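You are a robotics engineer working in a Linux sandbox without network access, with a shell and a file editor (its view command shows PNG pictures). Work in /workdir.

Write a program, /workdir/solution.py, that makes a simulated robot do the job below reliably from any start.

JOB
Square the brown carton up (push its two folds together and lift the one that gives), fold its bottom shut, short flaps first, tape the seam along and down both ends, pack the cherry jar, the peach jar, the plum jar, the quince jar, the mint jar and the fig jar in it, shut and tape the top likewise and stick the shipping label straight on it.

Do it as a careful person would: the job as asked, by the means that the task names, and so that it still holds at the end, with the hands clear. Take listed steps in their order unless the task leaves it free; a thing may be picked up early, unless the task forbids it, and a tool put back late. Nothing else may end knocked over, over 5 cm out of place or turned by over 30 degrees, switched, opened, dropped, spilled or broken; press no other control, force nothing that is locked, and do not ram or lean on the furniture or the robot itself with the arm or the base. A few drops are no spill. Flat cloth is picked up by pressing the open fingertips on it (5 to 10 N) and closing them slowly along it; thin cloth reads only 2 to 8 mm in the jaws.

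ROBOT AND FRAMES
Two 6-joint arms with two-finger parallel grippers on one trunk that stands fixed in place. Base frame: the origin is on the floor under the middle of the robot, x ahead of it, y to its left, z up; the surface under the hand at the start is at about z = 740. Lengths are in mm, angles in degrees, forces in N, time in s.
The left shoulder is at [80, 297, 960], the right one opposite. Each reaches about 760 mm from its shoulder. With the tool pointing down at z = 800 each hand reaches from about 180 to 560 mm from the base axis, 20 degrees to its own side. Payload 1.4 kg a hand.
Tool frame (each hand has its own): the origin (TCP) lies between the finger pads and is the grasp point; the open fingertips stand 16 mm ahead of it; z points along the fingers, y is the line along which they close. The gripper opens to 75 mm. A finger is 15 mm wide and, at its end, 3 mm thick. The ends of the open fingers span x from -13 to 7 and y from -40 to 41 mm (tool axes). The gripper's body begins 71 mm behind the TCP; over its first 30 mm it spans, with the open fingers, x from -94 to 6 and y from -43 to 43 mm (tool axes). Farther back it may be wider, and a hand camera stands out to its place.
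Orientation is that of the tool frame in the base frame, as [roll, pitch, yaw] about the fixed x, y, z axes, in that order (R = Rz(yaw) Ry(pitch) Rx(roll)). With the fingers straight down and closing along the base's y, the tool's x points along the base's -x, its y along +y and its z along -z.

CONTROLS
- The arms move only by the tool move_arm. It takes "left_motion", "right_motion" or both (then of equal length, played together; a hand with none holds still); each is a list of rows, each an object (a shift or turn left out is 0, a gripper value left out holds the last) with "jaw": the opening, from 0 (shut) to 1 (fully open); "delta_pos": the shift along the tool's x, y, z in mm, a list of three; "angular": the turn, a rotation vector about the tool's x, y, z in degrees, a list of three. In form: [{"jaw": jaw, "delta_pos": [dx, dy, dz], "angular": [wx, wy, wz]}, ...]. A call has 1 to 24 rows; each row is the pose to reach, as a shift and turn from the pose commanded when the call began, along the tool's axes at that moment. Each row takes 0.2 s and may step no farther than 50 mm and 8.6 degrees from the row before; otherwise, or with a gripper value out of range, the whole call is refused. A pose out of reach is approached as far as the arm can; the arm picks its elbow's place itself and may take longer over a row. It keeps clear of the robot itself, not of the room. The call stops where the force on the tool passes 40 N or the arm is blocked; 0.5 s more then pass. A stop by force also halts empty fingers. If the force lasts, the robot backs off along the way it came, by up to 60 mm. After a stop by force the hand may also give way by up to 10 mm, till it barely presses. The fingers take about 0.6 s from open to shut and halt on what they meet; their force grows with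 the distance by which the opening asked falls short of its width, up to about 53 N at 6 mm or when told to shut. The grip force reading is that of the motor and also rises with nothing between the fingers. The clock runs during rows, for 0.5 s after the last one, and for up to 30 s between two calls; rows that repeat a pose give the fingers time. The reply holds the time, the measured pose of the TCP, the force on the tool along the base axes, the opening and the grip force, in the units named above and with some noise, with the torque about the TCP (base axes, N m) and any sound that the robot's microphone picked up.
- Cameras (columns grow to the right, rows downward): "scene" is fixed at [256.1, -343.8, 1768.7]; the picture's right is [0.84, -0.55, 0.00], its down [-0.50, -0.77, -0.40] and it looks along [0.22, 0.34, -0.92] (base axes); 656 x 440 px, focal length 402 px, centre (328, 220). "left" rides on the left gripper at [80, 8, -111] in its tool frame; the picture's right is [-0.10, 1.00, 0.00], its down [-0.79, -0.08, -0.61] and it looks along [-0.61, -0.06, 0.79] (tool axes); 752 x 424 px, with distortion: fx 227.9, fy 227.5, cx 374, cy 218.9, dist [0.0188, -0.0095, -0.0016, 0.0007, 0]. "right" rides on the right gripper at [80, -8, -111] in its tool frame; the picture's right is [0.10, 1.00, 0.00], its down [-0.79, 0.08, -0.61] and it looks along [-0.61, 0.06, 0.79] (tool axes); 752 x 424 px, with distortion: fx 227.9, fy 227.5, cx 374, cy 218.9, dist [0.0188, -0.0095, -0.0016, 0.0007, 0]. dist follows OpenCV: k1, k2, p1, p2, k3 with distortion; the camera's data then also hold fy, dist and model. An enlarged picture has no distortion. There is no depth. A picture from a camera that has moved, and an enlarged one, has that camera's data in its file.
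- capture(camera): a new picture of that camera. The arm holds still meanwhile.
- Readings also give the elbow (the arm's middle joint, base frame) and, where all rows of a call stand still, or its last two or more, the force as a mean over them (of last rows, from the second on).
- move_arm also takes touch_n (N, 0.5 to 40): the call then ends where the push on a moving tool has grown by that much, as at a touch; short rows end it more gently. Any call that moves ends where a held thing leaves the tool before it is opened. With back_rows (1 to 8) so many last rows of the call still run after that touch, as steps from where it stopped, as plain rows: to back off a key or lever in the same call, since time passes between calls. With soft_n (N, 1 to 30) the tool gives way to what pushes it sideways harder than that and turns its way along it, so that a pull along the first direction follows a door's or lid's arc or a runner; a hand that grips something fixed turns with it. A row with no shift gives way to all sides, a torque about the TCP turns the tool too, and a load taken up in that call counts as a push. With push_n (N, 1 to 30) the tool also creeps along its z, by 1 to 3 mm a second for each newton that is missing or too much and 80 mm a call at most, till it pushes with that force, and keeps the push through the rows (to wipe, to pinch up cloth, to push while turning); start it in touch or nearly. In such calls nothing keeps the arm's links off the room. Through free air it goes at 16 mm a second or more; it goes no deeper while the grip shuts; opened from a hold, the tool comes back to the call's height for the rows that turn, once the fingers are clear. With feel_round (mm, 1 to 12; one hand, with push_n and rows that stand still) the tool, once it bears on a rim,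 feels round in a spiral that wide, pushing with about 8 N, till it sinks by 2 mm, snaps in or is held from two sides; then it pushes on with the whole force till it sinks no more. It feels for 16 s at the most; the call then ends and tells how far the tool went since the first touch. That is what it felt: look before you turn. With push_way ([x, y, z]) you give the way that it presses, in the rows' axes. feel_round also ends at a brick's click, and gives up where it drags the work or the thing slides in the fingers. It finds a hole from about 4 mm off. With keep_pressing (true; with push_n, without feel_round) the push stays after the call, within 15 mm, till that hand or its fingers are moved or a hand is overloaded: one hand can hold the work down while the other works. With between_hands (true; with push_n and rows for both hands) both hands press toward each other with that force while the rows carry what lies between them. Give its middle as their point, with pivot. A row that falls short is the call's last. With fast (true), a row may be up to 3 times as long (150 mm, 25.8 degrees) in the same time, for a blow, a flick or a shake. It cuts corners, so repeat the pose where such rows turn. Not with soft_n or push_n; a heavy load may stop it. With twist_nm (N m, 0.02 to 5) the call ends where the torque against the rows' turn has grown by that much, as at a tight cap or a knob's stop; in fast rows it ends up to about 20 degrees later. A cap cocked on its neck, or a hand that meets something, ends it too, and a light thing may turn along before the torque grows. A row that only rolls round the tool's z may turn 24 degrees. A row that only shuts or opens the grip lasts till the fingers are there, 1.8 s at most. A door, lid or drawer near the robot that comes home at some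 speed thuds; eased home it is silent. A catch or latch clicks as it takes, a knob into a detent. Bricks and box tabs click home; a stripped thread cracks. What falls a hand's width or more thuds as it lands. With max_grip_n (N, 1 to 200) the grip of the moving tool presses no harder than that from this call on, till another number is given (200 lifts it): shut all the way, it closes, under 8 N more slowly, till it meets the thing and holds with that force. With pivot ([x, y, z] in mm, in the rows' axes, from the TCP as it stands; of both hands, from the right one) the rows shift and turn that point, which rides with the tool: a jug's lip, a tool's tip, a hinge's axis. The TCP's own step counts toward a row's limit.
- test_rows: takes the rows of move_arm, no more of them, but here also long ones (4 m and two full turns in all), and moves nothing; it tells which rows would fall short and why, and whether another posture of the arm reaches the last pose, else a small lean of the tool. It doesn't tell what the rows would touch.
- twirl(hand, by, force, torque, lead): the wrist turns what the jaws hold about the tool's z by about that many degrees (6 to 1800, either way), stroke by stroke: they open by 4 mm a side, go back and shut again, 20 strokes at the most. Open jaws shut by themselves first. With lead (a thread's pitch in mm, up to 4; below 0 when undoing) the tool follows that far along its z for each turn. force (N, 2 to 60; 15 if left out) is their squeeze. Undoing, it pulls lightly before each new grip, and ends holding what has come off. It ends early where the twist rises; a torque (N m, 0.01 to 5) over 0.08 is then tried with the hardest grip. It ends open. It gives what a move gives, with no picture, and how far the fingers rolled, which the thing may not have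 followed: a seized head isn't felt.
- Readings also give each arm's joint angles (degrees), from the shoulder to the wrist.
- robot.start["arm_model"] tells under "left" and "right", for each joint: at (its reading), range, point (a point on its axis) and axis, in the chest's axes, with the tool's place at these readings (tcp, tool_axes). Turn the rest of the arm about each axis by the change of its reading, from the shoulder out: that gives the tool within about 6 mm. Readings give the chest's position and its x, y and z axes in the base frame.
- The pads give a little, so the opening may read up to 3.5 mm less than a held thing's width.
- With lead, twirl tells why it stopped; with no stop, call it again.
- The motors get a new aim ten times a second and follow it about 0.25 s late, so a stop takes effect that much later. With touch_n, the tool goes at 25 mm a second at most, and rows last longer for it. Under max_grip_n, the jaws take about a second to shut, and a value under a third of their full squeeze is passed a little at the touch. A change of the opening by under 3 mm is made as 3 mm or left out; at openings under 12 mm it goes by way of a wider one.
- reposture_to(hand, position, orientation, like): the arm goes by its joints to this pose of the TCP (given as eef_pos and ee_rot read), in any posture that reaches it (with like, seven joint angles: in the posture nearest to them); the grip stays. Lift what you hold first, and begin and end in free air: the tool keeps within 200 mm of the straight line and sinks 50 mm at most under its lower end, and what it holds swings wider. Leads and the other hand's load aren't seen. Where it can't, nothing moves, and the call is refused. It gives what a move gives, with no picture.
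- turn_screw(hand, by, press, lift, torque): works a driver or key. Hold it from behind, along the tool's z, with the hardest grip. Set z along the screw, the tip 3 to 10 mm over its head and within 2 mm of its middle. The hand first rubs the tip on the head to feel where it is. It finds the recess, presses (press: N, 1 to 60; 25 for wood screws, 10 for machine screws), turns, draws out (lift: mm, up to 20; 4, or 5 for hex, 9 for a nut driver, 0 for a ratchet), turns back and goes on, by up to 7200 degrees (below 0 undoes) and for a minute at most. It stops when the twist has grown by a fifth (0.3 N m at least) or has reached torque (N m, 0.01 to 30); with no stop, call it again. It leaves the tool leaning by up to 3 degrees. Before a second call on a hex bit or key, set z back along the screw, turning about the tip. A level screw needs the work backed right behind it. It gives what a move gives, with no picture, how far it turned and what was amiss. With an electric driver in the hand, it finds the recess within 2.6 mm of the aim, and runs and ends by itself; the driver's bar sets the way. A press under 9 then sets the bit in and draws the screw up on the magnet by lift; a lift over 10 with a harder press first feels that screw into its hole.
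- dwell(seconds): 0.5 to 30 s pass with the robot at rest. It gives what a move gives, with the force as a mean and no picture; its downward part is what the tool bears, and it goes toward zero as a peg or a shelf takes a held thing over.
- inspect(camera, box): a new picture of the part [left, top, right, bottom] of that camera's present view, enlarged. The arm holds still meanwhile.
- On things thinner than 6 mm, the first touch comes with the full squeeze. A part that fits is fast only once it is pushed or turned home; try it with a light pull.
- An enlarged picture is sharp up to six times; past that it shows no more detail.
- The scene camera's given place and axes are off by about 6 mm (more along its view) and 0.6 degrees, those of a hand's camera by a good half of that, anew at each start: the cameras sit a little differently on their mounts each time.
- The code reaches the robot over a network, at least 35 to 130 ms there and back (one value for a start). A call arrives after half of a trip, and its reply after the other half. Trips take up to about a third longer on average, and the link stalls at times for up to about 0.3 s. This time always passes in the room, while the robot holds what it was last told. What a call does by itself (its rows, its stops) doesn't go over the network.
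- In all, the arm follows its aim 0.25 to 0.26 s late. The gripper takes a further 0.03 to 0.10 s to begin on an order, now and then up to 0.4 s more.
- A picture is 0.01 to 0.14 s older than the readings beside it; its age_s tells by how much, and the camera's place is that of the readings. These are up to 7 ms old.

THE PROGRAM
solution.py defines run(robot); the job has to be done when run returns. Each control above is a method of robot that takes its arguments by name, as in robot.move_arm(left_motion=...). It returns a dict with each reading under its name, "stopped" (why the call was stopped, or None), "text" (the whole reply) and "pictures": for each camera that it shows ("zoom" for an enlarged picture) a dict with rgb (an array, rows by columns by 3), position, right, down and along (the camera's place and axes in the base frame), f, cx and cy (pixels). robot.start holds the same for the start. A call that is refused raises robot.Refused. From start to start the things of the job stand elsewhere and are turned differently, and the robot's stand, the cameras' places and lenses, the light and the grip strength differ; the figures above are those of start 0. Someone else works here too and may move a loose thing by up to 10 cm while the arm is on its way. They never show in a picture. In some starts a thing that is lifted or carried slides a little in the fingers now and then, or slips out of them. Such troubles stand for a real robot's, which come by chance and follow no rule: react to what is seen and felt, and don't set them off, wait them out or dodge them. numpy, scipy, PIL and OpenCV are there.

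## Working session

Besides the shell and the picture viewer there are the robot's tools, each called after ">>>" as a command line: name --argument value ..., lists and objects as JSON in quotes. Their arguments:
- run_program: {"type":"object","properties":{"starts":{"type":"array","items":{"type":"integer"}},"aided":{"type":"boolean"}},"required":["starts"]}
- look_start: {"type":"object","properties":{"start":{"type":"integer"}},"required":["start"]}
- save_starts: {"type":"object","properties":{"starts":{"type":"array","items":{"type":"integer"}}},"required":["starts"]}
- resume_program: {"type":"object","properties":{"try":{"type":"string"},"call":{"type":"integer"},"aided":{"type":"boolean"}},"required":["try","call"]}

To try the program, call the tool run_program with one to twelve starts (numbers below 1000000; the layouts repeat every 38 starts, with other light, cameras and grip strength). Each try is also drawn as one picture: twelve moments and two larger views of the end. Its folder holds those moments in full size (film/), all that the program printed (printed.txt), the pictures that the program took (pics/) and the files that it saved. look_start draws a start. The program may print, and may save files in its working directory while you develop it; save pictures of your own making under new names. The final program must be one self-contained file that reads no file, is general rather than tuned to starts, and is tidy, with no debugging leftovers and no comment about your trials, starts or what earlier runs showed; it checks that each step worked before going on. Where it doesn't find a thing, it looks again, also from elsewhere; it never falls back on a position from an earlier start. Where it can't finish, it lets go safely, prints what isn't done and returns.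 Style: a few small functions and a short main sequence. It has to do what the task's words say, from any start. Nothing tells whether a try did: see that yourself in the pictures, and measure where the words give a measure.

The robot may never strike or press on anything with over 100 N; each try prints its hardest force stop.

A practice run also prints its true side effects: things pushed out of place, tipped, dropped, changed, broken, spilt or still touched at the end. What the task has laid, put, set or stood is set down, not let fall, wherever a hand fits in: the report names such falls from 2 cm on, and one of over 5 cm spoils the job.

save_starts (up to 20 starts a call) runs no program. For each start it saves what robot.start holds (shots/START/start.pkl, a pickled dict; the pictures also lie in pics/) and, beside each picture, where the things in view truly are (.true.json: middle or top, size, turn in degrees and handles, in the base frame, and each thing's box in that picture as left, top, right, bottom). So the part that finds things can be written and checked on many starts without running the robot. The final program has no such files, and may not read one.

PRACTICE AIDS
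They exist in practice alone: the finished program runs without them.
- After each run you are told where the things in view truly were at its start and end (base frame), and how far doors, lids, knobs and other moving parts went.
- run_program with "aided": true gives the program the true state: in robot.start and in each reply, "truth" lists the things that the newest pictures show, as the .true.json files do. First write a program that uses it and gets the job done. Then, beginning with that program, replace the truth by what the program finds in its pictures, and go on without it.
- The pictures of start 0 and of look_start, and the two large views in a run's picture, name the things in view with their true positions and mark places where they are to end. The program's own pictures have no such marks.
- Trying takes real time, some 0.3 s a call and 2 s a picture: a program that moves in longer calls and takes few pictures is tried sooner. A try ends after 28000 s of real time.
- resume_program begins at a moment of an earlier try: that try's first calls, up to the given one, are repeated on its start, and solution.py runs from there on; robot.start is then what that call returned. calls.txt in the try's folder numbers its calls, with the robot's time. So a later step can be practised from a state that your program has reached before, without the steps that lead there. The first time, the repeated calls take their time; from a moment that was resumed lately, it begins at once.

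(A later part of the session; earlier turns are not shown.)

```bash
cd /workdir/src; sed -n 1,94p geo.py; cat sight.py survey.py
```

```text
"""Erects, packs, tapes and labels a carton. Millimetres, degrees and newtons; poses are 4 x 4 matrices in the base frame."""
import re
from contextlib import suppress

import cv2
import numpy as np
from numpy.linalg import inv, norm
from scipy.linalg import block_diag
from scipy.ndimage import gaussian_filter1d
from scipy.optimize import linear_sum_assignment
from scipy.spatial.transform import Rotation

TABLE = 740.0
LEFT, RIGHT = SIDES = ('left', 'right')
BOTH = 'both'
SIGN = {LEFT: 1, RIGHT: -1}
SHOULDER = {side: np.array([60, 300 * k, 960]) for side, k in SIGN.items()}
X, Y, Z = np.eye(3)
DOWN = np.diag([-1.0, 1.0, -1.0])


class Trouble(Exception):
    """A step did not go as meant."""


# ---------------------------------------------------------------- geometry

def vec(*v):
    return np.array(v, float)


def unit(v):
    return np.asarray(v, float) / norm(v, axis=-1, keepdims=True)


def sincos(deg):
    return np.sin(np.radians(deg)), np.cos(np.radians(deg))


def bearing(v):
    return np.degrees(np.arctan2(v[1], v[0]))


def wrapped(deg, period=360):
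    return (deg + period / 2) % period - period / 2


def turn(w):
    return cv2.Rodrigues(np.radians(np.asarray(w, float)))[0]


def rot(axis, deg):
    return turn(unit(axis) * deg)


def rotvec(R):
    return np.degrees(Rotation.from_matrix(R).as_rotvec())


def frame(z, x):
    """Axes with the third along z and the first as near to x as can be."""
    z = unit(z)
    x = unit(x - np.dot(x, z) * z)
    return np.column_stack([x, np.cross(z, x), z])


def pose(p, R=np.eye(3)):
    T = np.eye(4)
    T[:3, :3], T[:3, 3] = R, p
    return T


def placed(x, y, yaw, z=TABLE):
    return pose((x, y, z), rot(Z, yaw))


def held(p, R, spot=(0, 0, 16)):
    """The pose with axes R that brings this spot of the tool (by default its tip) to p."""
    return pose(p - R @ vec(*spot), R)


def touching(p, R):
    """The pose with axes R in which the shut fingertips just touch a level face at p."""
    return raised(held(p, R), 3 * abs(R[2, 1]) + max(-7 * R[2, 0], 11 * R[2, 0]))


def at(T, p):
    return np.asarray(p, float) @ np.swapaxes(T[..., :3, :3], -1, -2) + (T[:3, 3] if T.ndim == 2 else T[..., None, :3, 3])


def raised(T, height):
    return pose(T[:3, 3] + height * Z, T[:3, :3])




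# ---------------------------------------------------------------- seeing

JITTER = vec(1, 1, 1, 0.25, 0.25, 0.25)
# Finger and body of a hand as corners in tool axes; a finger's y counts from its pad.
FINGER = np.array([(x, y, z) for x, t, z in ((7, 3, 16), (-11, 3, 16), (9, 9, -12), (-45, 9, -20), (9, 24, -55), (-90, 24, -55)) for y in (0, t)], float)
PALM = np.vstack([grid((-94, 7), (-44, 44), (-62, -90)), grid((-75, -13), (-32, 32), (-190,))])
CAMERA = grid((62, 108), (-24, 24), (-105, -150))


def hand_parts(width):
    return [(FINGER + (0, width / 2, 0)) * (1, k, 1) for k in (1, -1)] + [PALM, CAMERA]


class View:
    """A hand camera's picture, undistorted and evenly bright, and where it was taken from."""

    def __init__(self, arm, other, picture):
        self.arm, self.faults, self.shake = arm, faults(arm.side, arm.angles), np.zeros(6)
        self.tool = nudged(arm.reading, self.faults[:, :6] @ arm.slack())
        axes = frame(picture['along'], picture['right'])
        self.mount = inv(arm.reading) @ pose(picture['position'], axes)
        self.lens = np.array([[picture['f'], 0, picture['cx']], [0, picture.get('fy', picture['f']), picture['cy']], [0, 0, 1]])
        maps = cv2.initUndistortRectifyMap(self.lens, picture.get('dist'), None, self.lens, picture['rgb'].shape[1::-1], cv2.CV_32F)
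        rgb = cv2.GaussianBlur(cv2.remap(picture['rgb'].astype('f4'), *maps, cv2.INTER_CUBIC, borderMode=cv2.BORDER_REPLICATE), (0, 0), 0.6)
        self.clear = self.unhidden(rgb.shape[:2], other)
        self.rgb = rgb * np.float32(105 / rgb.mean())

    def unhidden(self, shape, other):
        """Which pixels neither the hand's own parts, a jar in it nor the other hand cover."""
        own = [at(self.camera() @ inv(self.mount), part) for part in hand_parts(self.arm.width)[:3] + [self.arm.load] * isinstance(self.arm.thing, Jar)]
        hidden = np.zeros(shape, np.uint8)
        for part in own + [at(other.true(), part) for part in hand_parts(other.width)]:
            pixels, depth = self.project(part)
            if (depth > 20).sum() > 2:
                cv2.fillConvexPoly(hidden, cv2.convexHull(pixels[depth > 20].astype(np.int32)), 1)
        hidden[[0, -1]] = hidden[:, [0, -1]] = 1
        return cv2.dilate(hidden, np.ones((9, 9))) == 0

    def camera(self, twist=0):
        return nudged(self.tool, self.faults @ self.arm.fault + self.shake + twist) @ self.mount

    def project(self, points, twist=0):
        local = at(inv(self.camera(twist)), points) @ self.lens.T
        return local[..., :2] / np.maximum(local[..., 2:], 1), local[..., 2]

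    def sample(self, image, points):
        """The image's values at these points of the room, and whether each is in view."""
        pixels, depth = self.project(points)
        u, v = np.moveaxis(np.clip(pixels + 0.5, 0, np.array(self.clear.shape[::-1]) - 1).astype(int), -1, 0)
        return image[v, u], self.clear[v, u] & (depth > 20)


def tint(view, colour):
    """A map of the view from -1 (surely not this colour) to 1 (surely so)."""
    r, g, b = view.rgb.transpose(2, 0, 1)
    total = r + g + b + 20
    warm, red = (r - b) / total, (r - g) / total
    scores = {'card': lambda: np.minimum((warm - 0.03) / 0.04, (0.2 - red) / 0.04), 'red': lambda: ((r - 2 * g + b) / total - 0.12) / 0.08,
              'white': lambda: (view.rgb.min(2) - 125) / 45, 'teal': lambda: np.minimum((-warm - 0.04) / 0.03, (-red - 0.045) / 0.025),
              'jar': lambda: np.maximum(r - 0.85 * np.minimum(g, b), g - b - 0.12 * total) / total / 0.04,
              'gold': lambda: 1 - np.abs(cv2.cvtColor(view.rgb, cv2.COLOR_RGB2HSV)[..., 0] - 46) / 15}
    return np.clip(scores[colour](), -1, 1)


def normals(faces):
    return unit(np.cross(faces[:, 1] - faces[:, 0], faces[:, 2] - faces[:, 1]))


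def covering(faces, eye, points):
    """Where on the sight line from the eye (0) to each point (1) the nearest face lies; inf if there is none."""
    rays, corners, n = (points - eye).T, faces - eye, normals(faces)
    sides = np.cross(corners, np.roll(corners, -1, 1)) @ rays
    share = (n * corners[:, 0]).sum(1)[:, None] / np.minimum(n @ rays, -1e-9)
    return np.where((sides <= 0).all(1), share, np.inf).min(0)


class Outline:
    """Points on the edges of a thing that a view should show, each with the direction across its edge."""

    def __init__(self, view, thing, state, spacing):
        faces, self.thing, self.eye = thing.faces(state), thing, view.camera()[:3, 3]
        n, ends = normals(faces), np.roll(faces, -1, 1)
        lengths = norm(ends - faces, axis=2)
        lit = ((self.eye - faces[:, 0]) * n).sum(1) > 0
        lit &= (lengths[:, :2].min(1) > 4) | (n[:, 2] > 0.5)
        counts = (np.round(lengths / spacing + 0.2) * lit[:, None]).astype(int).ravel()
        self.face, self.corner = np.divmod(np.repeat(np.arange(len(counts)), counts), faces.shape[1])
        self.share = np.concatenate([(np.arange(c) + 0.5) / max(c, 1) for c in counts])[:, None]
        self.faces, self.points = faces[lit], self.at(faces)
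        self.across = unit(np.cross((ends - faces)[self.face, self.corner], n[self.face]))
        self.shown = self.cover(-0.3) > 0.985
        self.rim = np.isinf(self.cover(0.8))
        self.along = unit((ends - faces)[self.face, self.corner])

    def at(self, faces):
        return (1 - self.share) * faces[self.face, self.corner] + self.share * np.roll(faces, -1, 1)[self.face, self.corner]

    def cover(self, offset):
        return covering(self.faces, self.eye, self.points + offset * self.across) if len(self.points) else np.zeros(0)

    def probes(self, offset):
        """Pairs of points just inside and just outside the thing's rim."""
        good = self.rim & np.isfinite(self.cover(-offset)) & np.isinf(self.cover(offset))
        return (self.points + np.multiply.outer((-offset, offset), self.across))[:, good]


def contrast(views, thing, moves, offsets):
    """For each of these moves of the thing: how many probes of its rim the views bear out, and how many they show."""
    borne, shown = np.zeros((2, len(moves)))
    for view in views:
        outline, image = Outline(view, thing, thing.state, max(10, 2.5 * offsets[0])), tint(view, thing.colour)
        probes = np.hstack([outline.probes(offset) for offset in offsets])
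        for part in np.array_split(np.arange(len(moves)), len(moves) // 2000 + 1):
            (inner, seen), (outer, also) = [view.sample(image, at(moves[part], p)) for p in probes]
            borne[part] += (seen * also * (inner - outer) / 2).sum(1)
            shown[part] += (seen * also).sum(1)
    return borne, shown


def moves_about(centre, shifts, turns):
    moves = np.tile(np.eye(4), (len(turns), 1, 1))
    moves[:, :3, :3] = Rotation.from_rotvec(turns, degrees=True).as_matrix()
    moves[:, :3, 3] = centre - moves[:, :3, :3] @ centre + shifts
    return moves


def spread(bounds, steps):
    return grid(*[step * np.arange(-(bound // step), bound // step + 1) for bound, step in zip(bounds, steps)])


def search(views, thing, radius, swing, step):
    """The shift (x, y, yaw) within these bounds that lays the thing's rim best on the views."""
    size = np.ptp(thing.faces(thing.state).reshape(-1, 3), axis=0).max()
    steps = vec(step, step, np.degrees(2 * step / size))
    shifts = spread((radius, radius, swing), steps)
    borne, shown = contrast(views, thing, moves_about(vec(*thing.state[:2], 0), shifts * (1, 1, 0), shifts * Z), (step, 2.5 * step))
    return shifts[(borne - 0.15 * shown - 0.05 * norm(shifts / steps, axis=1)).argmax()]


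def aim_error(view, thing):
    """The twist of the hand, about its camera, that lays the thing's rim best on the view."""
    camera = view.camera()
    turns = spread((11, 11, 8), (1.2, 1.2, 2)) @ camera[:3, :3].T
    moves = moves_about(camera[:3, 3], 0, turns)
    borne, shown = contrast([view], thing, moves, (10, 25))
    return gap(view.tool, inv(moves[(borne - 0.15 * shown - 0.1 * norm(turns, axis=1)).argmax()]) @ view.tool)


def edges(view, outline, reach):
    """Finds the picture's edge within reach pixels of each point: which are in view, which were found, where, and their normals."""
    start, depth = view.project(outline.points)
    normal = unit(view.project(outline.points + 0.1 * outline.along)[0] - start + 1e-9) @ [[0, 1], [-1, 0]]
    steps = np.arange(-reach - 3, reach + 3.01, 0.25)
    u, v = np.moveaxis(start[:, None] + steps[:, None] * normal[:, None], -1, 0).astype('f4')
    profile, shade, clear = [cv2.remap(image, u, v, cv2.INTER_LINEAR) for image in (view.rgb, tint(view, outline.thing.colour), view.clear.astype('f4'))]
    if reach > 4:
        slope = -60 * gaussian_filter1d(shade, reach, axis=1, order=1) * reach * outline.rim[:, None]
    else:
        slope = 4 * norm(gaussian_filter1d(profile, 2, axis=1, order=1), axis=2) * (np.roll(shade, 10, 1) > -0.5)
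    peaks = (slope >= np.roll(slope, 1, 1)) & (slope > np.roll(slope, -1, 1)) & (np.abs(steps) <= reach)
    best = (slope * peaks * np.exp(-(steps / reach) ** 2)).argmax(1)
    seen = outline.shown & (depth > 30) & (clear[:, len(steps) // 2] > 0.9)
    return seen, seen & ((slope * peaks * clear)[np.arange(len(best)), best] > 9), start + steps[best, None] * normal, normal


def refine(view, thing, doubt, shake=0, reaches=(6, 4, 3, 2, 2)):
    """Fits the thing's state, and the arms' faults as far as doubt (the covariance of both) allows, to the view's edges.

    Returns the change of state and faults, its covariance, and the share of the rim that lies on an edge.
    """
    n, first = len(thing.state), 24 * SIDES.index(view.arm.side)
    prior, twisting = block_diag(doubt, np.diag(JITTER ** 2)), np.zeros((6, n + 54))
    twisting[:, n + first:n + first + 24], twisting[:, -6:] = view.faults, np.eye(6)
    x, after, support = np.r_[np.zeros(n + 48), shake + np.zeros(6)], prior, 0.0
    for reach in reaches:
        view.shake, state = twisting @ x, thing.state + x[:n]
        outline = Outline(view, thing, state, 7)
        if not outline.shown.any():
            break
        seen, found, target, normal = edges(view, outline, reach)

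        def miss(points, twist=0):
            return ((target - view.project(points, twist)[0]) * normal).sum(1)[found]

        error = miss(outline.points)
        J = np.array([error - miss(outline.points, d) for d in 0.01 * np.eye(6)]).T @ twisting / 0.01
        for k in np.flatnonzero(doubt.diagonal()[:n]):
            J[:, k] = (error - miss(outline.at(thing.faces(state + 0.01 * np.eye(n)[k])))) / 0.01
        dx = np.zeros_like(x)
        for scale in (reach, reach / 2, reach / 4):
            weight = np.where(outline.rim[found], 1.0, 0.3) / (1 + ((error - J @ dx) / scale) ** 2) / max(1, scale)
            after = np.linalg.solve(np.eye(len(x)) + prior @ (J.T * weight) @ J, prior)
            dx = after @ (J.T * weight) @ (error + J @ x) - x
        x = x + dx
        support = (outline.rim[found] & (np.abs(error - J @ dx) < 1.2)).sum() / max((seen & outline.rim).sum(), thing.fewest)
    view.shake = np.zeros(6)
    return x[:-6], after[:-6, :-6], support


# ---------------------------------------------------------------- looking round

CALIBRATION_GAZES = [((430, 20, 750), *way) for way in ((-50, 45, 90, 380), (-20, 45, -30, 380), (-20, 45, -90, 320), (-70, 75, -110, 320),
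                                                        (-90, 40, -30, 320), (-60, 25, -60, 380), (-80, 30, 30, 380))]
SIDE_GAZES = [((230, 300, 770), -90, 60, 0, 300), ((560, 200, 770), -12, 52, 0, 400), ((520, 420, 770), 12, 52, 0, 400), ((260, 420, 770), 90, 60, 0, 340)]
MORE_GAZES = [((620, 60, 770), -25, 45, 0, 420), ((640, 400, 770), 10, 45, 0, 400), ((400, 540, 770), 45, 52, 0, 380), ((300, 150, 770), -80, 58, 0, 340)]


def calibrate(cell, view, doubt):
    """Learns the arms' faults from a view of the flat carton. Returns the doubt that is left of both."""
    carton, before, unknown = cell.room.carton, cell.room.carton.state, doubt[0, 0] > 900

    def fit(shift, doubt):
        carton.state = before + np.r_[shift, np.zeros(9)]
        x, after, support = refine(view, carton, doubt, aim_error(view, carton), (14, 10, 6, 4, 3, 2, 2))
        return support * (x @ np.linalg.pinv(doubt, 1e-9) @ x < 60), carton.state + x[:12], x[12:], after

    fits = [fit((0, 0, yaw), doubt) for yaw in ((0, 180) if unknown else (0,))]
    if max(entry[0] for entry in fits) < 0.7:
        carton.state = before
        shift = search([view], carton, 130, 45, 10)
        moved = [fit(shift + (0, 0, yaw), doubt + np.diag(np.r_[50, 50, 10, np.zeros(57)] ** 2)) for yaw in ((0, 180) if unknown else (0,))]
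        fits += [entry for entry in moved if entry[0] > 0.8]
    _, carton.state, change, after = max(fits + [(0.75 if unknown else 0.55, before, np.zeros(48), doubt)], key=lambda entry: entry[0])
    for side, part in zip(SIDES, change.reshape(2, 24)):
        cell.arm[side].learn(cell.arm[side].fault + part)
    return after


def tour(cell, side, gazes):
    for way in gazes:
        cell.go(side, *sweep(side, cell.goal(side), mirrored(side, *way)), step=45)
        yield cell.view(side)
    cell.go(side, *sweep(side, cell.goal(side), REST[side]), step=45)


def survey(cell):
    """Calibrates both arms on the flat carton and finds the things."""
    room = cell.room
    cell.move({side: sweep(side, cell.goal(side), REST[side]) for side in SIDES}, jaw=dict.fromkeys(SIDES, 0), step=45)
    views = [cell.view(side) for side in SIDES]
    room.carton = Carton((420, 30, 0, 178, *[0] * 8))
    room.carton.state[:3] += search(views, room.carton, 200, 90, 14)
    doubt = np.diag(np.r_[50, 50, 10, np.zeros(9), FAULT_SPREAD, FAULT_SPREAD] ** 2)
    for view in views:
        doubt = calibrate(cell, view, doubt)
    close = []
    for side in SIDES:
        for k, view in enumerate(tour(cell, side, CALIBRATION_GAZES + SIDE_GAZES)):
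            if k < len(CALIBRATION_GAZES):
                doubt = calibrate(cell, view, doubt)
            (close if k < len(CALIBRATION_GAZES) else views).append(view)
    if doubt[0, 0] > 100:
        raise Trouble('the flat carton was not found')
    room.carton.state[2] = wrapped(room.carton.state[2])
    for more in ([], MORE_GAZES):
        views += [view for side in SIDES if more for view in tour(cell, side, more)]
        room.find_table(views + close)
        room.find_fixtures(views)
        room.find_jars(views + close, 6)
        if room.gun and room.label and len(room.jars) == 6:
            room.gun_home = Gun(room.gun.state)
            return
    raise Trouble('not all things were found')


def likelier(views, carton, flaps, bend):
    """How much better the views bear out the carton with these flaps at this bend than with them as they are thought to be."""
    def score():
        found = [edges(view, Outline(view, carton, carton.state, 7), 2)[:2] for view in views]
        return sum(hits.sum() - 0.62 * seen.sum() for seen, hits in found)

    before, thought = score(), carton.state.copy()
    carton.state[4:8][list(flaps)] = bend
    after, carton.state = score(), thought
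    return after - before


def find_form(views, carton, wide):
    """Finds the carton in the likeliest of the forms that its last handling may have left it in. Returns whether it did."""
    fits = [(0.1, carton.axes, carton.state)]
    for carton.axes, state in [(carton.axes, carton.state), *carton.else_forms]:
        carton.state = state
        fits.append((refind(views, carton, wide), carton.axes, np.r_[carton.state[:4], state[4:]]))
        if fits[-1][0] > 0.85:
            break
    support, carton.axes, carton.state = max(fits, key=lambda fit: fit[0])
    return support > 0.1


def see_carton(cell):
    """Takes the hands to rest and finds the carton anew from there, else from nearer. Returns the views."""
    carton = cell.room.carton
    cell.rest()
    views = [cell.view(side) for side in SIDES]
    for side in (*SIDES, None):
        if find_form(views, carton, side != LEFT):
            carton.else_forms = []
            return views
        if side:
            views.append(cell.look(side, carton.pose()[:3, 3], 400))
            cell.rest(side)
    raise Trouble('the carton was not found')


def confirm(cell):
    """Makes sure, just before the hands close in, that the carton has not been moved."""
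    carton, before = cell.room.carton, cell.room.carton.state
    seen = refind([cell.view(side) for side in SIDES], carton)
    change = carton.state - before
    if seen and (norm(change[:2]) > 12 or abs(change[2]) > 5):
        raise Trouble('the carton was moved')
    carton.state = before
```

```bash
cd /workdir/src; sed -n 1,139p shift.py; sed -n 172,200p shift.py; cat square.py
```

```text
# ---------------------------------------------------------------- moving the carton

OUT = np.array([-Y, X, Y, -X])
HUG_SPOT = vec(5, 0, 16)
HUG_AXES = {side: frame(-0.72 * k * Y - 0.69 * Z, -X) @ rot(Y, -7) for side, k in SIGN.items()}
HUG_OUT = {side: k * HUG_AXES[side][1] for side, k in SIGN.items()}


def level(carton):
    """The level frame at the carton's middle that all work on it is given in."""
    return placed(*carton.state[:3], carton.pose()[2, 3])


def shell(carton):
    """Points on the carton in its level frame, and on the ground that it needs to turn on."""
    points = skin(*carton.bounds()) @ carton.axes.T
    return np.vstack([points, disc(0, 0, points[:, 2].min(), min(norm(points[:, :2], axis=1).max(), 135))])


def drags():
    """Holds with a fingertip of each hand pressed on the flat carton."""
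    return [{side: pose((0, 0, 0), rot(Z, a)) @ touching((0, k * min(108 / (abs(sincos(a)[0]) + 0.01), 130), 5 - k), rot(X, -22 * k) @ rot(Y, -lean) @ DOWN)
             for side, k in SIGN.items()} for a in (-80, -60, -40, -20, 0, 20, 40) for lean in (5, 22)]


def pinch(k, lean):
    return pose(76.7 * OUT[k] + 88 * Z, rot(Y, -lean) @ DOWN)


def pinches(carton):
    """Holds on one of the long flaps that stand up."""
    return [{side: pinch(k, lean)} for k in (0, 2) if abs(carton.state[4 + k]) < 25 for side in SIDES for lean in (10, 25, 38, -15, -35)]


def hugs(yaw, middle, swings):
    """Holds between both hands' fingertips on the long walls or, at a yaw of 90, the short ones; the wrists stand back by each pair of swings."""
    return [{side: pose((0, 0, 0), rot(Z, yaw)) @ held(middle + k * (115.5 if yaw else 80.5) * Y, rot(Y, swing) @ HUG_AXES[side], HUG_SPOT)
             for (side, k), swing in zip(SIGN.items(), pair)} for pair in swings]


def drag(cell, hold, path):
    for side, T in hold.items():
        cell.travel(side, raised(path[0] @ T, 30), jaw=0)
    confirm(cell)
    cell.press({side: path[0] @ T for side, T in hold.items()}, dict.fromkeys(hold, -7 * Z))
    cell.move({side: path[0] @ T for side, T in hold.items()}, push={side: 4 * unit((path[-1] @ T - path[0] @ T)[:3, 3] + 1e-6) - 7 * Z for side, T in hold.items()})
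    cell.move({side: [F @ T for F in path] for side, T in hold.items()}, step=12, hold=2)
    cell.lift(40, *hold)


def carry(cell, hold, path):
    (side, T), = hold.items()
    cell.travel(side, raised(path[0] @ T, 70), jaw=64)
    confirm(cell)
    cell.go(side, path[0] @ T, step=15)
    cell.grip(side, 0)
    cell.go(side, *[raised(F @ T, 3) for F in path], path[-1] @ T, step=15)
    for _ in range(3):
        cell.go(side, push=cell.arm[side].push + 0.3 * cell.arm[side].behind() * (1, 1, 0), hold=1)
    cell.go(side, push=0 * Z, hold=1)
    cell.grip(side, 30)
    cell.go(side, raised(cell.goal(side), 70))


def hug(cell, hold, path):
    def both(places, off=0, force=0, **options):
        cell.move({side: [F @ T @ pose(off * HUG_OUT[side]) for F in places] for side, T in hold.items()},
                  push={side: -force * (places[-1] @ T)[:3, :3] @ HUG_OUT[side] for side, T in hold.items()}, **options)

    for side, T in hold.items():
        cell.travel(side, path[0] @ T @ pose(35 * HUG_OUT[side]), jaw=0)
        cell.arm[side].spot = HUG_SPOT
    confirm(cell)
    both(path[:1], 3, step=10)
    both(path[:1] * 4, force=15)
    both(path, force=15, step=15)
    both(path[-1:] * 4)
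    both(path[-1:], 35, step=10)
    for arm in cell.arm.values():
        arm.unload()


def carton_place(cell, needs, body, z, feet, spots=None):
    """The best place near the carton's present one for these needs, or the best of these spots, and its ease."""
    carton = cell.room.carton
    if spots is None:
        spots = grid(np.arange(270, 600, 15), np.arange(-200, 201, 20), np.arange(-112.5, 38, 7.5) + 60 * carton.axes[2, 1].round())
        spots = carton_place(cell, needs, body, z, feet, spots)[0] + spread((10, 20, 5), (5, 10, 2.5))
    costs = norm(spots[:, :2] - carton.state[:2], axis=1) / 80 + np.abs(spots[:, 2] - carton.state[2]) / 30
    return cell.best_place(spots, z, needs, body, [carton], feet, costs)


def footing(carton):
    return 0.75 * skin(*carton.bounds()) @ carton.axes.T


def ways_to_move(carton):
    """The movers and holds that suit the carton as it is. An open tube would fold up in a hug."""
    if carton.state[3] > 172:
        return [(drag, hold) for hold in drags()]
    shut, swings = max(carton.state[[4, 6]].min(), carton.state[8]) > 40, grid(*[(-50, -35, -20, -5, 15)] * 2)
    middles = [(0, vec(0, 0, -60))] if carton.axes[2, 2] < 0.5 else [(0, 0 * X), (0, -35 * X), (0, 35 * X), (0, -70 * X), (90, 0 * X)]
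    return [(carry, hold) for hold in pinches(carton)] + [(hug, hold) for yaw, middle in middles for hold in hugs(yaw, middle, swings) if shut]


def plan_shift(cell, ways, needs, body, then=(), spots=None):
    """The way that takes the carton to the best place for the needs and for these further moves: mover, hold, place and ease."""
    carton, F, plans = cell.room.carton, level(cell.room.carton), []
    for mover, hold in ways:
        near = [(side, P) for side, T in hold.items() for P in (T, T @ pose(35 * HUG_OUT[side]) if mover is hug else raised(T, 70))]
        first = min(cell.ease(side, F @ T, [carton]) for side, T in near)
        if first > 0:
            held_needs = near + [(side, move @ T) for side, T in hold.items() for move in then]
            feet = np.vstack([footing(carton), *[at(move, -55 * Z) for move in then]])
            place, ease = carton_place(cell, needs + held_needs, body, F[2, 3], feet, spots)
            plans.append((mover, hold, place, min(ease, 3 * first + 2)))
            if plans[-1][3] > 14:
                break
    return max(plans + [(None, None, None, -np.inf)], key=lambda plan: plan[3] + (plan[0] is carry))


def path_to(carton, place):
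    return list(frames(np.linspace(carton.state[:3], place, 9), level(carton)[2, 3]))


def plan_stage(cell, needs, body, in_stages):
    """The way to the best place for the needs or, if it takes two holds to drag the carton there, to halfway."""
    carton, ways = cell.room.carton, ways_to_move(cell.room.carton)
    direct = plan_shift(cell, ways, needs, body)
    if in_stages and direct[0] is drag and direct[3] < 5:
        ideal, best = carton_place(cell, needs, body, level(carton)[2, 3], footing(carton))
        halfway = plan_shift(cell, ways, [], shell(carton), spots=(carton.state[:3] + ideal) / 2 + spread((45, 45, 5), (15, 15, 5)))
        if best > max(direct[3], 0) + 3 and halfway[3] > 3:
            return *halfway[:3], best
    return direct




def tip_over(cell):
    """Turns the carton a quarter turn away from the robot. It is held behind its centre of mass, so that its weight swings it the same way."""
    carton = cell.room.carton
    lying = carton.axes[2, 2] < 0.5
    axle = vec(-30, 0, 0) if lying else vec(-32, 0, -6)
    holds, moves = hugs(0, axle, ((-62, -40), (-55, -48), (-45, -58), (-35, -35))), tumble(carton, axle)
    bring(cell, [(side, T @ pose(off * HUG_OUT[side])) for side, T in holds[1].items() for off in (0, 35)], enough=2 if lying else 7)
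    body = np.vstack([at(move, shell(carton)) for move in moves[::6] + moves[-1:]])
    _, hold, place, ease = plan_shift(cell, [(hug, hold) for hold in holds], [], body, [moves[10], moves[18], moves[-1]])
    if ease < 0:
        raise Trouble('there is no room to turn the carton over')
    path = path_to(carton, place)
    end, form = (*(path[-1] @ moves[-1])[:2, 3], place[2]), carton.state[3:]
    carton.else_forms = [(np.eye(3), np.r_[end, form]), (rot(Y, 90), np.r_[end, form]), (np.eye(3), np.r_[end, 180 - form[0], form[[5, 8, 7, 6, 1, 4, 3, 2]]])]
    hug(cell, hold, [path[0], *[raised(F, 8) for F in path], *[path[-1] @ move for move in moves]])
    carton.axes, carton.state = carton.else_forms.pop(1 + lying)
    see_carton(cell)


def turn_over(cell):
    for _ in range(4):
        if cell.room.carton.state[8] < 45:
            tip_over(cell)
    if cell.room.carton.state[8] < 45:
        raise Trouble('the carton does not turn over')


# ---------------------------------------------------------------- squaring the carton
# The flat carton's level frame has x along the tube and y toward the fold that lies on the table.

HOOK_Y, HOOK_JAW, HOOK_BEND, FLAP_SET = -80, 56, 42, 20


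def flap_axes(bend):
    """The tool along the near long flap of the upper wall, when that is bent out this far."""
    return rot(Y, bend) @ rot(Z, 22) @ frame(X, -Y)


def on_flap(rise, bend=HOOK_BEND, radius=32):
    """The fingertips on that flap, this far from its crease, when the short walls have risen by this angle."""
    s, c = sincos(rise)
    return held(vec(-46, HOOK_Y + 150 * (1 - c), 150 * s - 0.9) - radius * rot(Y, bend) @ X, flap_axes(bend))


def lifting(rise):
    """The same with the hand nearly level, so that the upper wall is kept level by the fingers' faces and not by their friction."""
    return on_flap(rise, np.interp(rise, (2, 17, 60, 100), (HOOK_BEND, FLAP_SET, FLAP_SET, HOOK_BEND)))


def lower_tip(jaw=HOOK_JAW):
    return vec(7, jaw / 2 + 3, 16)


def under_flap(x, height, jaw=HOOK_JAW):
    """The lower fingertip before that flap, with its lowest edge at this height above the table."""
    return held((x, HOOK_Y, height - 6.1), flap_axes(HOOK_BEND), lower_tip(jaw))


def lying(F, rise):
    """The carton's axes and state when it lies in the frame F with its short walls risen by this angle."""
    return Carton.LYING, vec(*at(F, 75 * (1 - sincos(rise)[1]) * Y)[:2], bearing(F[:3, 0]), 180 - rise, *[0] * 6, -FLAP_SET, 0)


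def fold_stop(off=0, height=0):
    return touching((-65, 194 + off, height - 6.1), rot(X, -32) @ DOWN)


HOLD_DOWN = touching((26, 4, 6), rot(X, -30) @ rot(Y, -6) @ DOWN)


def skim(cell, F):
    """Feels for the table with the lower fingertip, and glides that just above it to under the flap. Returns the frame as felt."""
    arm, x, rise = cell.arm[RIGHT], -152, 0
    arm.spot = lower_tip()
    cell.go(RIGHT, F @ under_flap(-150, 14), step=12)
    F = raised(F, cell.touch_down(RIGHT, F @ under_flap(-150, 0), np.arange(10, -14, -1.5), 20))
    cell.go(RIGHT, F @ under_flap(-157, 9), step=3)
    for _ in range(12):
        height = np.interp(x, (-152, -140), (8, 4.5))
        cell.go(RIGHT, F @ under_flap(x, height + rise), step=2)
        low = arm.behind()[2] - rise
        stuck = low > height - 2.5 and (arm.force()[2] < -5 or arm.felt > 20)
        x, rise = x + 6 * (not stuck), rise + 0.7 * low + stuck
        if x > -116:
            return F
    raise Trouble('the fingertip sticks on the table')


def hook_flap(cell):
    """Holds the flat carton down with the left hand, while the right one gets under the upper flap's overhang, lifts it and pinches it."""
    hooks = under_flap(-145, 0), under_flap(-145, 40), on_flap(2)
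    F = bring(cell, [(LEFT, HOLD_DOWN), *[(RIGHT, T) for T in hooks], *[(BOTH, (HOLD_DOWN, T)) for T in hooks]], enough=4)
    cell.travel(LEFT, raised(F @ HOLD_DOWN, 30), jaw=0)
    cell.travel(RIGHT, F @ under_flap(-140, 40), jaw=HOOK_JAW)
    confirm(cell)
    cell.press({LEFT: F @ HOLD_DOWN}, {LEFT: -22 * Z - 3 * F[:3, 0]})
    G = skim(cell, F)
    cell.room.carton.else_forms = [lying(F, 2)]
    for bend, radius, jaw in zip((4, 9, 16, 24, 32, 40, 47, 47, 47), (68, 68, 68, 68, 67, 64, 58, 48, 38), (56, 56, 56, 56, 49, 42, 35, 28, 22)):
        spring, R, cell.arm[RIGHT].spot = min(bend / 2.5, 6), rot(Y, bend), lower_tip(jaw)
        x, _, height = vec(-48, 0, 6.5) - radius * R @ X
        cell.go(RIGHT, G @ under_flap(x, height, jaw), jaw=jaw, push=G[:3, :3] @ R @ (2 + spring, 0, spring), step=3)
    cell.arm[RIGHT].unload()
    cell.go(RIGHT, G @ on_flap(2), jaw=0, push=0 * Z, step=3, hold=3)
    cell.lift(40, LEFT)
    return G


def catch_flap(cell, rise):
    """Pinches that flap again when the tube already lies partly open."""
    F = placed(*cell.room.carton.state[:3], TABLE + 6.1) @ pose(75 * (sincos(rise)[1] - 1) * Y)
    cell.travel(RIGHT, F @ pose(-80 * rot(Y, FLAP_SET) @ X) @ lifting(rise), jaw=36)
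    cell.go(RIGHT, F @ lifting(rise), step=10)
    cell.grip(RIGHT, 0)
    return F


def check_flap_held(cell):
    if cell.arm[RIGHT].width < 1:
        raise Trouble('the flap is not in the fingers')


def open_tube(cell, F, first):
    """Pushes the folds together and lifts the one that gives, from its first rise on past square, so that the walls spring back to it."""
    carton = cell.room.carton
    needs = [(RIGHT, lifting(rise)) for rise in (2, 17, 30, 45, 90, 120, 140)] + [(LEFT, fold_stop()), (LEFT, fold_stop(25, 40))]
    body = np.vstack([skin((-121, -185, -6), (121, 185, 6)), skin((-121, 180, 40), (121, 320, 150))])
    place, _ = carton_place(cell, needs, body, F[2, 3], skin((-110, -165, -6), (110, 165, -6)))
    path = frames(np.linspace((*F[:2, 3], bearing(F[:3, 0])), place, 5), F[2, 3])
    F, shifted = path[-1], path[-1] @ pose(6 * Y)

    def lift(rises, left, down, **options):
        cell.go(RIGHT, *[shifted @ lifting(max(rise, first)) for rise in rises], push=left * F[:3, 1] - down * Z, **options)
        check_flap_held(cell)

    check_flap_held(cell)
    cell.travel(LEFT, REST[LEFT])
    carton.else_forms = [lying(F, rise) for rise in (2, 15, 30, 45, 60, 75, 90)]
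    cell.go(RIGHT, *path @ lifting(first), step=15, hold=2)
    carton.state[:3] = lying(F, first)[1][:3]
    stop = placed(*place, TABLE + 6.1) @ fold_stop(2)
    cell.travel(LEFT, raised(stop @ pose(10 * Y), 30))
    cell.go(LEFT, raised(stop, cell.touch_down(LEFT, stop, range(10, -14, -3))), push=-8 * Z, hold=2)
    lift([2], 6, 0, step=3)
    lift(range(5, 31, 3), 6, 0)
    lift((35, 40, 45, 50), 5, 0.5)
    if cell.arm[RIGHT].behind() @ F[:3, 1] > 16:
        lift(range(45, 1, -4), 0, 0)
        raise Trouble('the walls do not give')
    lift(range(55, 106, 5), 3, 2)
    lift([110], 1, 6, step=5)
    cell.go(LEFT, F @ fold_stop(30, 10), F @ touching((-65, 300, 110), rot(Y, -15) @ DOWN), push=0 * Z)
    cell.go(LEFT, *sweep(LEFT, cell.goal(LEFT), held(SHOULDER[LEFT], rot(Z, 30), SHOULDER[LEFT]) @ REST[LEFT]), step=45)
    lift(range(115, 141, 5), 0, 7)
    cell.call('dwell', seconds=8)
    lift(range(135, 89, -5), 0, 0)
    return shifted


def stand_up(cell, F):
    """Lifts the open tube by its flap, and stands it on its far end with that flap toward the right hand."""
    carton, points = cell.room.carton, corners((-121.3, -113.5, -78.5), (121.3, 113.5, 78.5))
    grip = pose((0, -75, -72.4)) @ on_flap(90, FLAP_SET, 38)
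    upright = pose((0, 0, 0), rot(Z, -90) @ rot(Y, 90)) @ grip
    carton.state, carton.axes = vec(*F[:2, 3], -45, 90, -FLAP_SET, *[0] * 7), np.eye(3)
    needs = [(side, raised(T, height)) for side, T in ((RIGHT, upright), (LEFT, pinch(2, 25))) for height in (0, 70)]
    carton.state[:3], _ = carton_place(cell, needs, shell(carton), level(carton)[2, 3], footing(carton))
    T = level(carton) @ upright
    way = sweep(RIGHT, raised(cell.goal(RIGHT), 80), raised(T, 20))
    cell.go(RIGHT, *[raised(resting(P @ inv(grip), points), 20) @ grip for P in [cell.goal(RIGHT)] + way], step=18)
    cell.touch_down(RIGHT, T, range(10, -16, -4))
    cell.grip(RIGHT, 30)
    cell.go(RIGHT, T @ pose((0, 0, -40)), raised(T @ pose((0, 0, -40)), 35))


def square_up(cell):
    carton = cell.room.carton
    if carton.axes[2, 2] < 0.5:
        rise = min(180 - carton.state[3], 90)
        stand_up(cell, open_tube(cell, catch_flap(cell, rise) if rise > 8 else hook_flap(cell), rise))
        see_carton(cell)
    if carton.axes[2, 2] < 0.5 or abs(carton.state[3] - 90) > 12:
        raise Trouble('the carton does not stand square')
```

```bash
cd /workdir/src; cat fold.py tape.py; cat l2.sh
```

```text
# ---------------------------------------------------------------- folding the flaps

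def flap_point(k, bend, off, radius):
    """A point this far off the outer face of flap k when it is bent in."""
    s, c = sincos(bend)
    crease = 111.75 * OUT[k] + 42 * Z if k % 2 else 76.75 * OUT[k] + 46 * Z
    return crease + radius * (c * Z - s * OUT[k]) + (CARD / 2 + 1 + off) * (c * OUT[k] + s * Z)


def on_short(k, bend, off=0):
    R = rot(Y, OUT[k, 0] * np.interp(bend, (0, 90, 150), (38, 35, 20))) @ frame(-Z, OUT[k])
    return held(flap_point(k, bend, off, 52), R, (np.interp(bend, (0, 60, 130), (-10, -2, 7)), 0, 16))


def on_long(k, bend, off=0, along=-50):
    return held(flap_point(k, bend, off, 57) + along * X, rot(X, -OUT[k, 1] * np.interp(bend, (0, 90), (28, 32))) @ rot(Y, -31) @ DOWN)


def on_first_long(k, bend, off=0):
    return on_long(k, bend, off, -70)


def across_shorts(height, reach=55):
    """The fingers' sloping edge lying level over the gap between the short flaps."""
    s, c = sincos(40)
    return held((-reach, 20, height), frame(-s * X - c * Z, Z), (-10, 0, 16))


SHORTS, LONGS = {LEFT: 3, RIGHT: 1}, {LEFT: 2, RIGHT: 0}
SHORT_NEEDS = [(side, T) for side, k in SHORTS.items() for T in (raised(on_short(k, 0, 18), 30), on_short(k, 0, 18), on_short(k, 60), on_short(k, 135))]
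LONG_NEEDS = [(side, on_long(k, bend, off)) for side, k in LONGS.items() for bend, off in ((0, 18), (90, 0))]
FIRST_LONG_NEEDS = [(RIGHT, across_shorts(40)), (RIGHT, across_shorts(130, 30)), (LEFT, on_first_long(0, 0, 18)), (LEFT, on_first_long(0, 90))]


def face_flaps(cell, F, finger, flaps):
    """Brings each hand's fingertips to its flap (flaps: side to k) as that stands."""
    bends = cell.room.carton.state[4:8]
    for side, k in flaps.items():
        cell.travel(side, raised(F @ finger(k, bends[k], 18), 30), jaw=0)
    confirm(cell)
    cell.move({side: [F @ finger(k, bends[k], off) for off in (15, 0)] for side, k in flaps.items()}, step=10)


def fold(cell, F, finger, flaps, last, first=-90):
    """Folds the flaps in from where they stand, or from the first bend, to the last. Fingertips that trail push harder, and are waited for."""
    arms, ks, state = [cell.arm[side] for side in flaps], np.array(list(flaps.values())), cell.room.carton.state[4:8]
    forces, bend, waits, trailing = np.array([max(norm(arm.push), 3) for arm in arms]), max(state[ks].min(), first), 0, False
    while (bend < last or trailing) and waits < 4:
        bend = min(bend + 10.3 * (not trailing), last)
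        s, c = sincos(bend)
        ways = -(c * OUT[ks] + s * Z) @ F[:3, :3].T
        cell.move({side: F @ finger(k, bend) for side, k in flaps.items()}, step=7, push=dict(zip(flaps, forces[:, None] * ways)))
        lags = np.array([arm.behind() @ way for arm, way in zip(arms, ways)])
        forces, trailing = np.clip(forces + 0.4 * lags, 0, min(7 + bend / 8, 18)), lags.max() > 8 + 2 * waits
        waits += trailing
        state[ks] = np.maximum(state[ks], 0.6 * (bend - 8.5))
    if waits > 3:
        state[ks] = 0
        raise Trouble('a flap jams')


def leave_flaps(cell, F, finger, flaps, bend):
    """Gives the creases time to set, then lets the flaps spring back from this bend."""
    cell.call('dwell', seconds=10)
    rest = 0.64 * (bend - 8.5)
    cell.move({side: [F @ finger(k, b) for b in np.linspace(bend, rest, 4)[1:]] + [F @ finger(k, min(rest - 8, 65), 25)] for side, k in flaps.items()},
              step=12, push=dict.fromkeys(flaps, 0 * Z))
    cell.move({side: raised(cell.goal(side), 50) for side in flaps})
    cell.room.carton.state[4:8][list(flaps.values())] = rest


def check_flaps(cell, flaps, unfolded=0, allowed=-15):
    """Makes sure that these flaps have not sprung back to where they stood; the more so if the carton has slid away."""
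    carton, before = cell.room.carton, cell.room.carton.state[:2].copy()
    if likelier(see_carton(cell), carton, flaps, unfolded) + norm(carton.state[:2] - before) > allowed:
        carton.state[4:8][list(flaps)] = unfolded
        raise Trouble('the flaps do not stay down')


def fold_shorts(cell, F, bend):
    face_flaps(cell, F, on_short, SHORTS)
    fold(cell, F, on_short, SHORTS, bend)
    leave_flaps(cell, F, on_short, SHORTS, bend)


def fold_bottom_shorts(cell):
    """They are pressed far into the empty carton, so that they stay down by themselves."""
    fold_shorts(cell, bring(cell, SHORT_NEEDS), 149)
    check_flaps(cell, (1, 3))


def face_longs(cell):
    """Brings the carton, if that can be, to where it can also be taped, and the hands to its long flaps. Returns its level frame."""
    bring(cell, LONG_NEEDS + TAPE_NEEDS, TAPE_BODY, 4, -np.inf)
    F = bring(cell, LONG_NEEDS, enough=0)
    face_flaps(cell, F, on_long, LONGS)
    return F


def fold_bottom_longs(cell):
    """If they jam, the short flaps have risen into their way, and are pressed in again."""
    carton = cell.room.carton
    if carton.state[5] < 75 and carton.state[[4, 6]].max() < 30:
        fold_bottom_shorts(cell)
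    F = face_longs(cell)
    try:
        fold(cell, F, on_long, LONGS, 90)
    except Trouble:
        carton.state[[5, 7]] = 70
        raise
    leave_flaps(cell, F, on_long, LONGS, 90)
    check_flaps(cell, (0, 2))


def fold_top_shorts(cell):
    """They rise again over the jars, so the right hand holds them down until the first long flap is over them."""
    F, first = bring(cell, SHORT_NEEDS + FIRST_LONG_NEEDS + [(LEFT, raised(pinch(2, 38), height)) for height in (0, 70)]), {LEFT: 0}
    fold_shorts(cell, F, 108)
    check_flaps(cell, (1, 3))
    F = level(cell.room.carton)
    cell.travel(RIGHT, F @ across_shorts(135))
    cell.go(RIGHT, F @ across_shorts(72), step=12)
    cell.arm[RIGHT].spot = vec(-50, 0, -18)
    cell.go(RIGHT, F @ across_shorts(40), step=5, push=-9 * Z)
    face_flaps(cell, F, on_first_long, first)
    fold(cell, F, on_first_long, first, 41)
    cell.go(RIGHT, F @ across_shorts(70), F @ across_shorts(135, 30), push=0 * Z, step=12)
    cell.arm[RIGHT].unload()
    cell.rest(RIGHT)
    fold(cell, F, on_first_long, first, 90, 41)
    leave_flaps(cell, F, on_first_long, first, 90)
    cell.room.carton.state[[5, 7]] = 88
    check_flaps(cell, (0,))


def fold_top_longs(cell):
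    """The right hand presses the first one down, and so holds the carton, while the left one folds the second."""
    F = face_longs(cell)
    fold(cell, F, on_long, {RIGHT: 0}, 90)
    cell.go(RIGHT, push=-18 * Z)
    fold(cell, F, on_long, {LEFT: 2}, 90)
    leave_flaps(cell, F, on_long, LONGS, 90)
    check_flaps(cell, (0, 2))


# ---------------------------------------------------------------- taping

ROLLER, TOP = vec(104.5, -60, 29), 47.7


def gun_at(x, z, slope, y=0):
    """The gun upright over the seam, with its roller's middle here and its handle rising by slope toward the robot."""
    s, c = sincos(slope)
    return held((x, y, z), frame(-Y, vec(c, 0, -s)), ROLLER)


def astride(bend):
    """The open fingers on both long flaps at this bend: pose and opening."""
    point = flap_point(2, bend, 0, 53)
    return held((-47, 0, point[2]), rot(Y, -28) @ DOWN, (0, 0, 16)), 2 * point[1]


BESIDE_SEAM = touching((-80, 62, TOP), rot(X, -30) @ rot(Y, -25) @ DOWN @ rot(Z, 10))
TAPE_WAY = [gun_at(*stop) for stop in ((148, 90, 85), (145, -10, 85), (127, 72, 83), (-105, 63, 75), (-113, 63, 55), (-128, 63, 48),
                                       (-136, 30, 44), (-128.5, -10, 44), (-145, 35, 58))]
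TAPE_NEEDS = [(RIGHT, G @ WORK_GRIP) for G in TAPE_WAY] + [(BOTH, (BESIDE_SEAM, G @ WORK_GRIP)) for G in TAPE_WAY[4:6]]
TAPE_NEEDS += [(LEFT, T) for T in (astride(90)[0], raised(astride(50)[0], 30), BESIDE_SEAM, raised(BESIDE_SEAM, 30))]
TAPE_BODY = np.vstack([at(G, Gun().outline()) for G in TAPE_WAY[:3]])


def press_seam(cell, F):
    first = min(cell.room.carton.state[[4, 6]].min(), 60)
    T, opening = astride(first)
    cell.travel(LEFT, raised(F @ T, 30), jaw=opening)
    confirm(cell)
    for bend in np.linspace(first, 90, 4):
        T, opening = astride(bend)
        cell.go(LEFT, F @ T, jaw=opening, push=-0.5 * max(bend - 45, 0) * Z, step=6)


def roll(cell, F, *stops, push=(0, 0), step=6):
    """Takes the roller through these stops. Returns whether tape was heard to come off the roll."""
    cell.heard = ''
    cell.go(RIGHT, *[F @ gun_at(*stop) @ cell.arm[RIGHT].grip for stop in stops], push=F[:3, :3] @ (push[0], 0, push[1]), step=step)
    return 'rip' in cell.heard


def tape_end(cell, F, x, slope, first, last):
    """Rolls on the end wall at x from one height to another, and again harder if no tape comes."""
    way = -np.sign(x)
    for force in (7, 10):
        roll(cell, F, (x - 10 * way, first, slope))
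        roll(cell, F, (x, first, slope), step=4)
        roll(cell, F, *[(x, first, slope)] * 2, push=(force * way, 0))
        if roll(cell, F, (x, last, slope), push=(force * way, 0)):
            return roll(cell, F, (x, last, slope), (x - 8 * way, last, slope))
        roll(cell, F, (x - 10 * way, last, slope))
    raise Trouble('the tape does not stick to the end')


def draw_tape(cell, F):
    """Rolls up the far end, along the seam and down the near end; the left hand makes way once the roller holds the flaps."""
    roll(cell, F, (148, 90, 85), (145, 0, 85), step=25)
    tape_end(cell, F, 128, 85, -10, 34)
    roll(cell, F, (134, 72, 83), (104, 70, 83), (98, 64, 83))
    roll(cell, F, (96, 63, 83), (96, 62, 83), push=(0, -12))
    cell.lift(25, LEFT)
    cell.go(LEFT, raised(F @ BESIDE_SEAM, 30), jaw=0)
    cell.press({LEFT: F @ BESIDE_SEAM}, {LEFT: -18 * Z})
    if not roll(cell, F, (60, 62, 82), (20, 62, 80), (-20, 62, 78), (-60, 62, 76), (-102, 62, 75), push=(0, -11), step=10):
        raise Trouble('the tape does not stick to the seam')
    roll(cell, F, (-110, 64, 55), (-128, 65, 48), (-138, 50, 44), step=8)
    tape_end(cell, F, -128, 44, 32, -10)
    roll(cell, F, (-145, 35, 58), (-140, 70, 75), (-100, 100, 82), (-40, 130, 82, -50), step=12)
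    cell.room.carton.state[4:8] = 90


def tape_seam(cell):
    if cell.room.carton.state[[4, 6]].min() < 89:
        keep_parked(cell)
        F = bring(cell, TAPE_NEEDS, TAPE_BODY, 0.5)
        take_gun(cell, [WORK_GRIP])
        cell.travel(RIGHT, F @ gun_at(140, 130, 80, -110) @ cell.arm[RIGHT].grip)
        press_seam(cell, F)
        seen = check_gun(cell)
        planned, spare = [margin(RIGHT, F @ TAPE_WAY @ grip).min() for grip in (WORK_GRIP, cell.arm[RIGHT].grip)]
        if not seen or spare < min(planned - 4, 0):
            raise Trouble('the gun has slipped in the fingers')
        cell.arm[RIGHT].spot = at(inv(cell.arm[RIGHT].grip), ROLLER)
        draw_tape(cell, F)
        cell.lift(40, LEFT)
        cell.rest(LEFT)
        put(cell, RIGHT, cell.room.gun_park)
    check_flaps(cell, (0, 2), 52, 45)
#!/bin/bash
# brief: only troubles, shifts with low ease, tape and gun lines
for d in /workdir/runs/$1*; do echo "#### $(basename $d)"; grep -vE "^ put|^ at .*ease (1[0-9]|[7-9])|likelier.* -[0-9]+$|^ c \[|\] s[0-9]+ est|heard: snap|${2:-^$}" $d/log.txt | sed -E 's/^== ([0-9]+) [a-z_]+ call ([0-9]+).*/=\1@\2/; s/ out of reach, approached as far as the arm can//; s/(bbf|fbf|lbf|rbf|rtf|ftf|btf|ltf):(-?0|90|1|-1)( |$)//g' | awk '/^=/{printf "%s ",$0; next} /^TROUBLE/{n++} n>2 && !/^TROUBLE|^FAILED/{if(!k)next} {print}' | cut -c1-${3:-200}; done
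```

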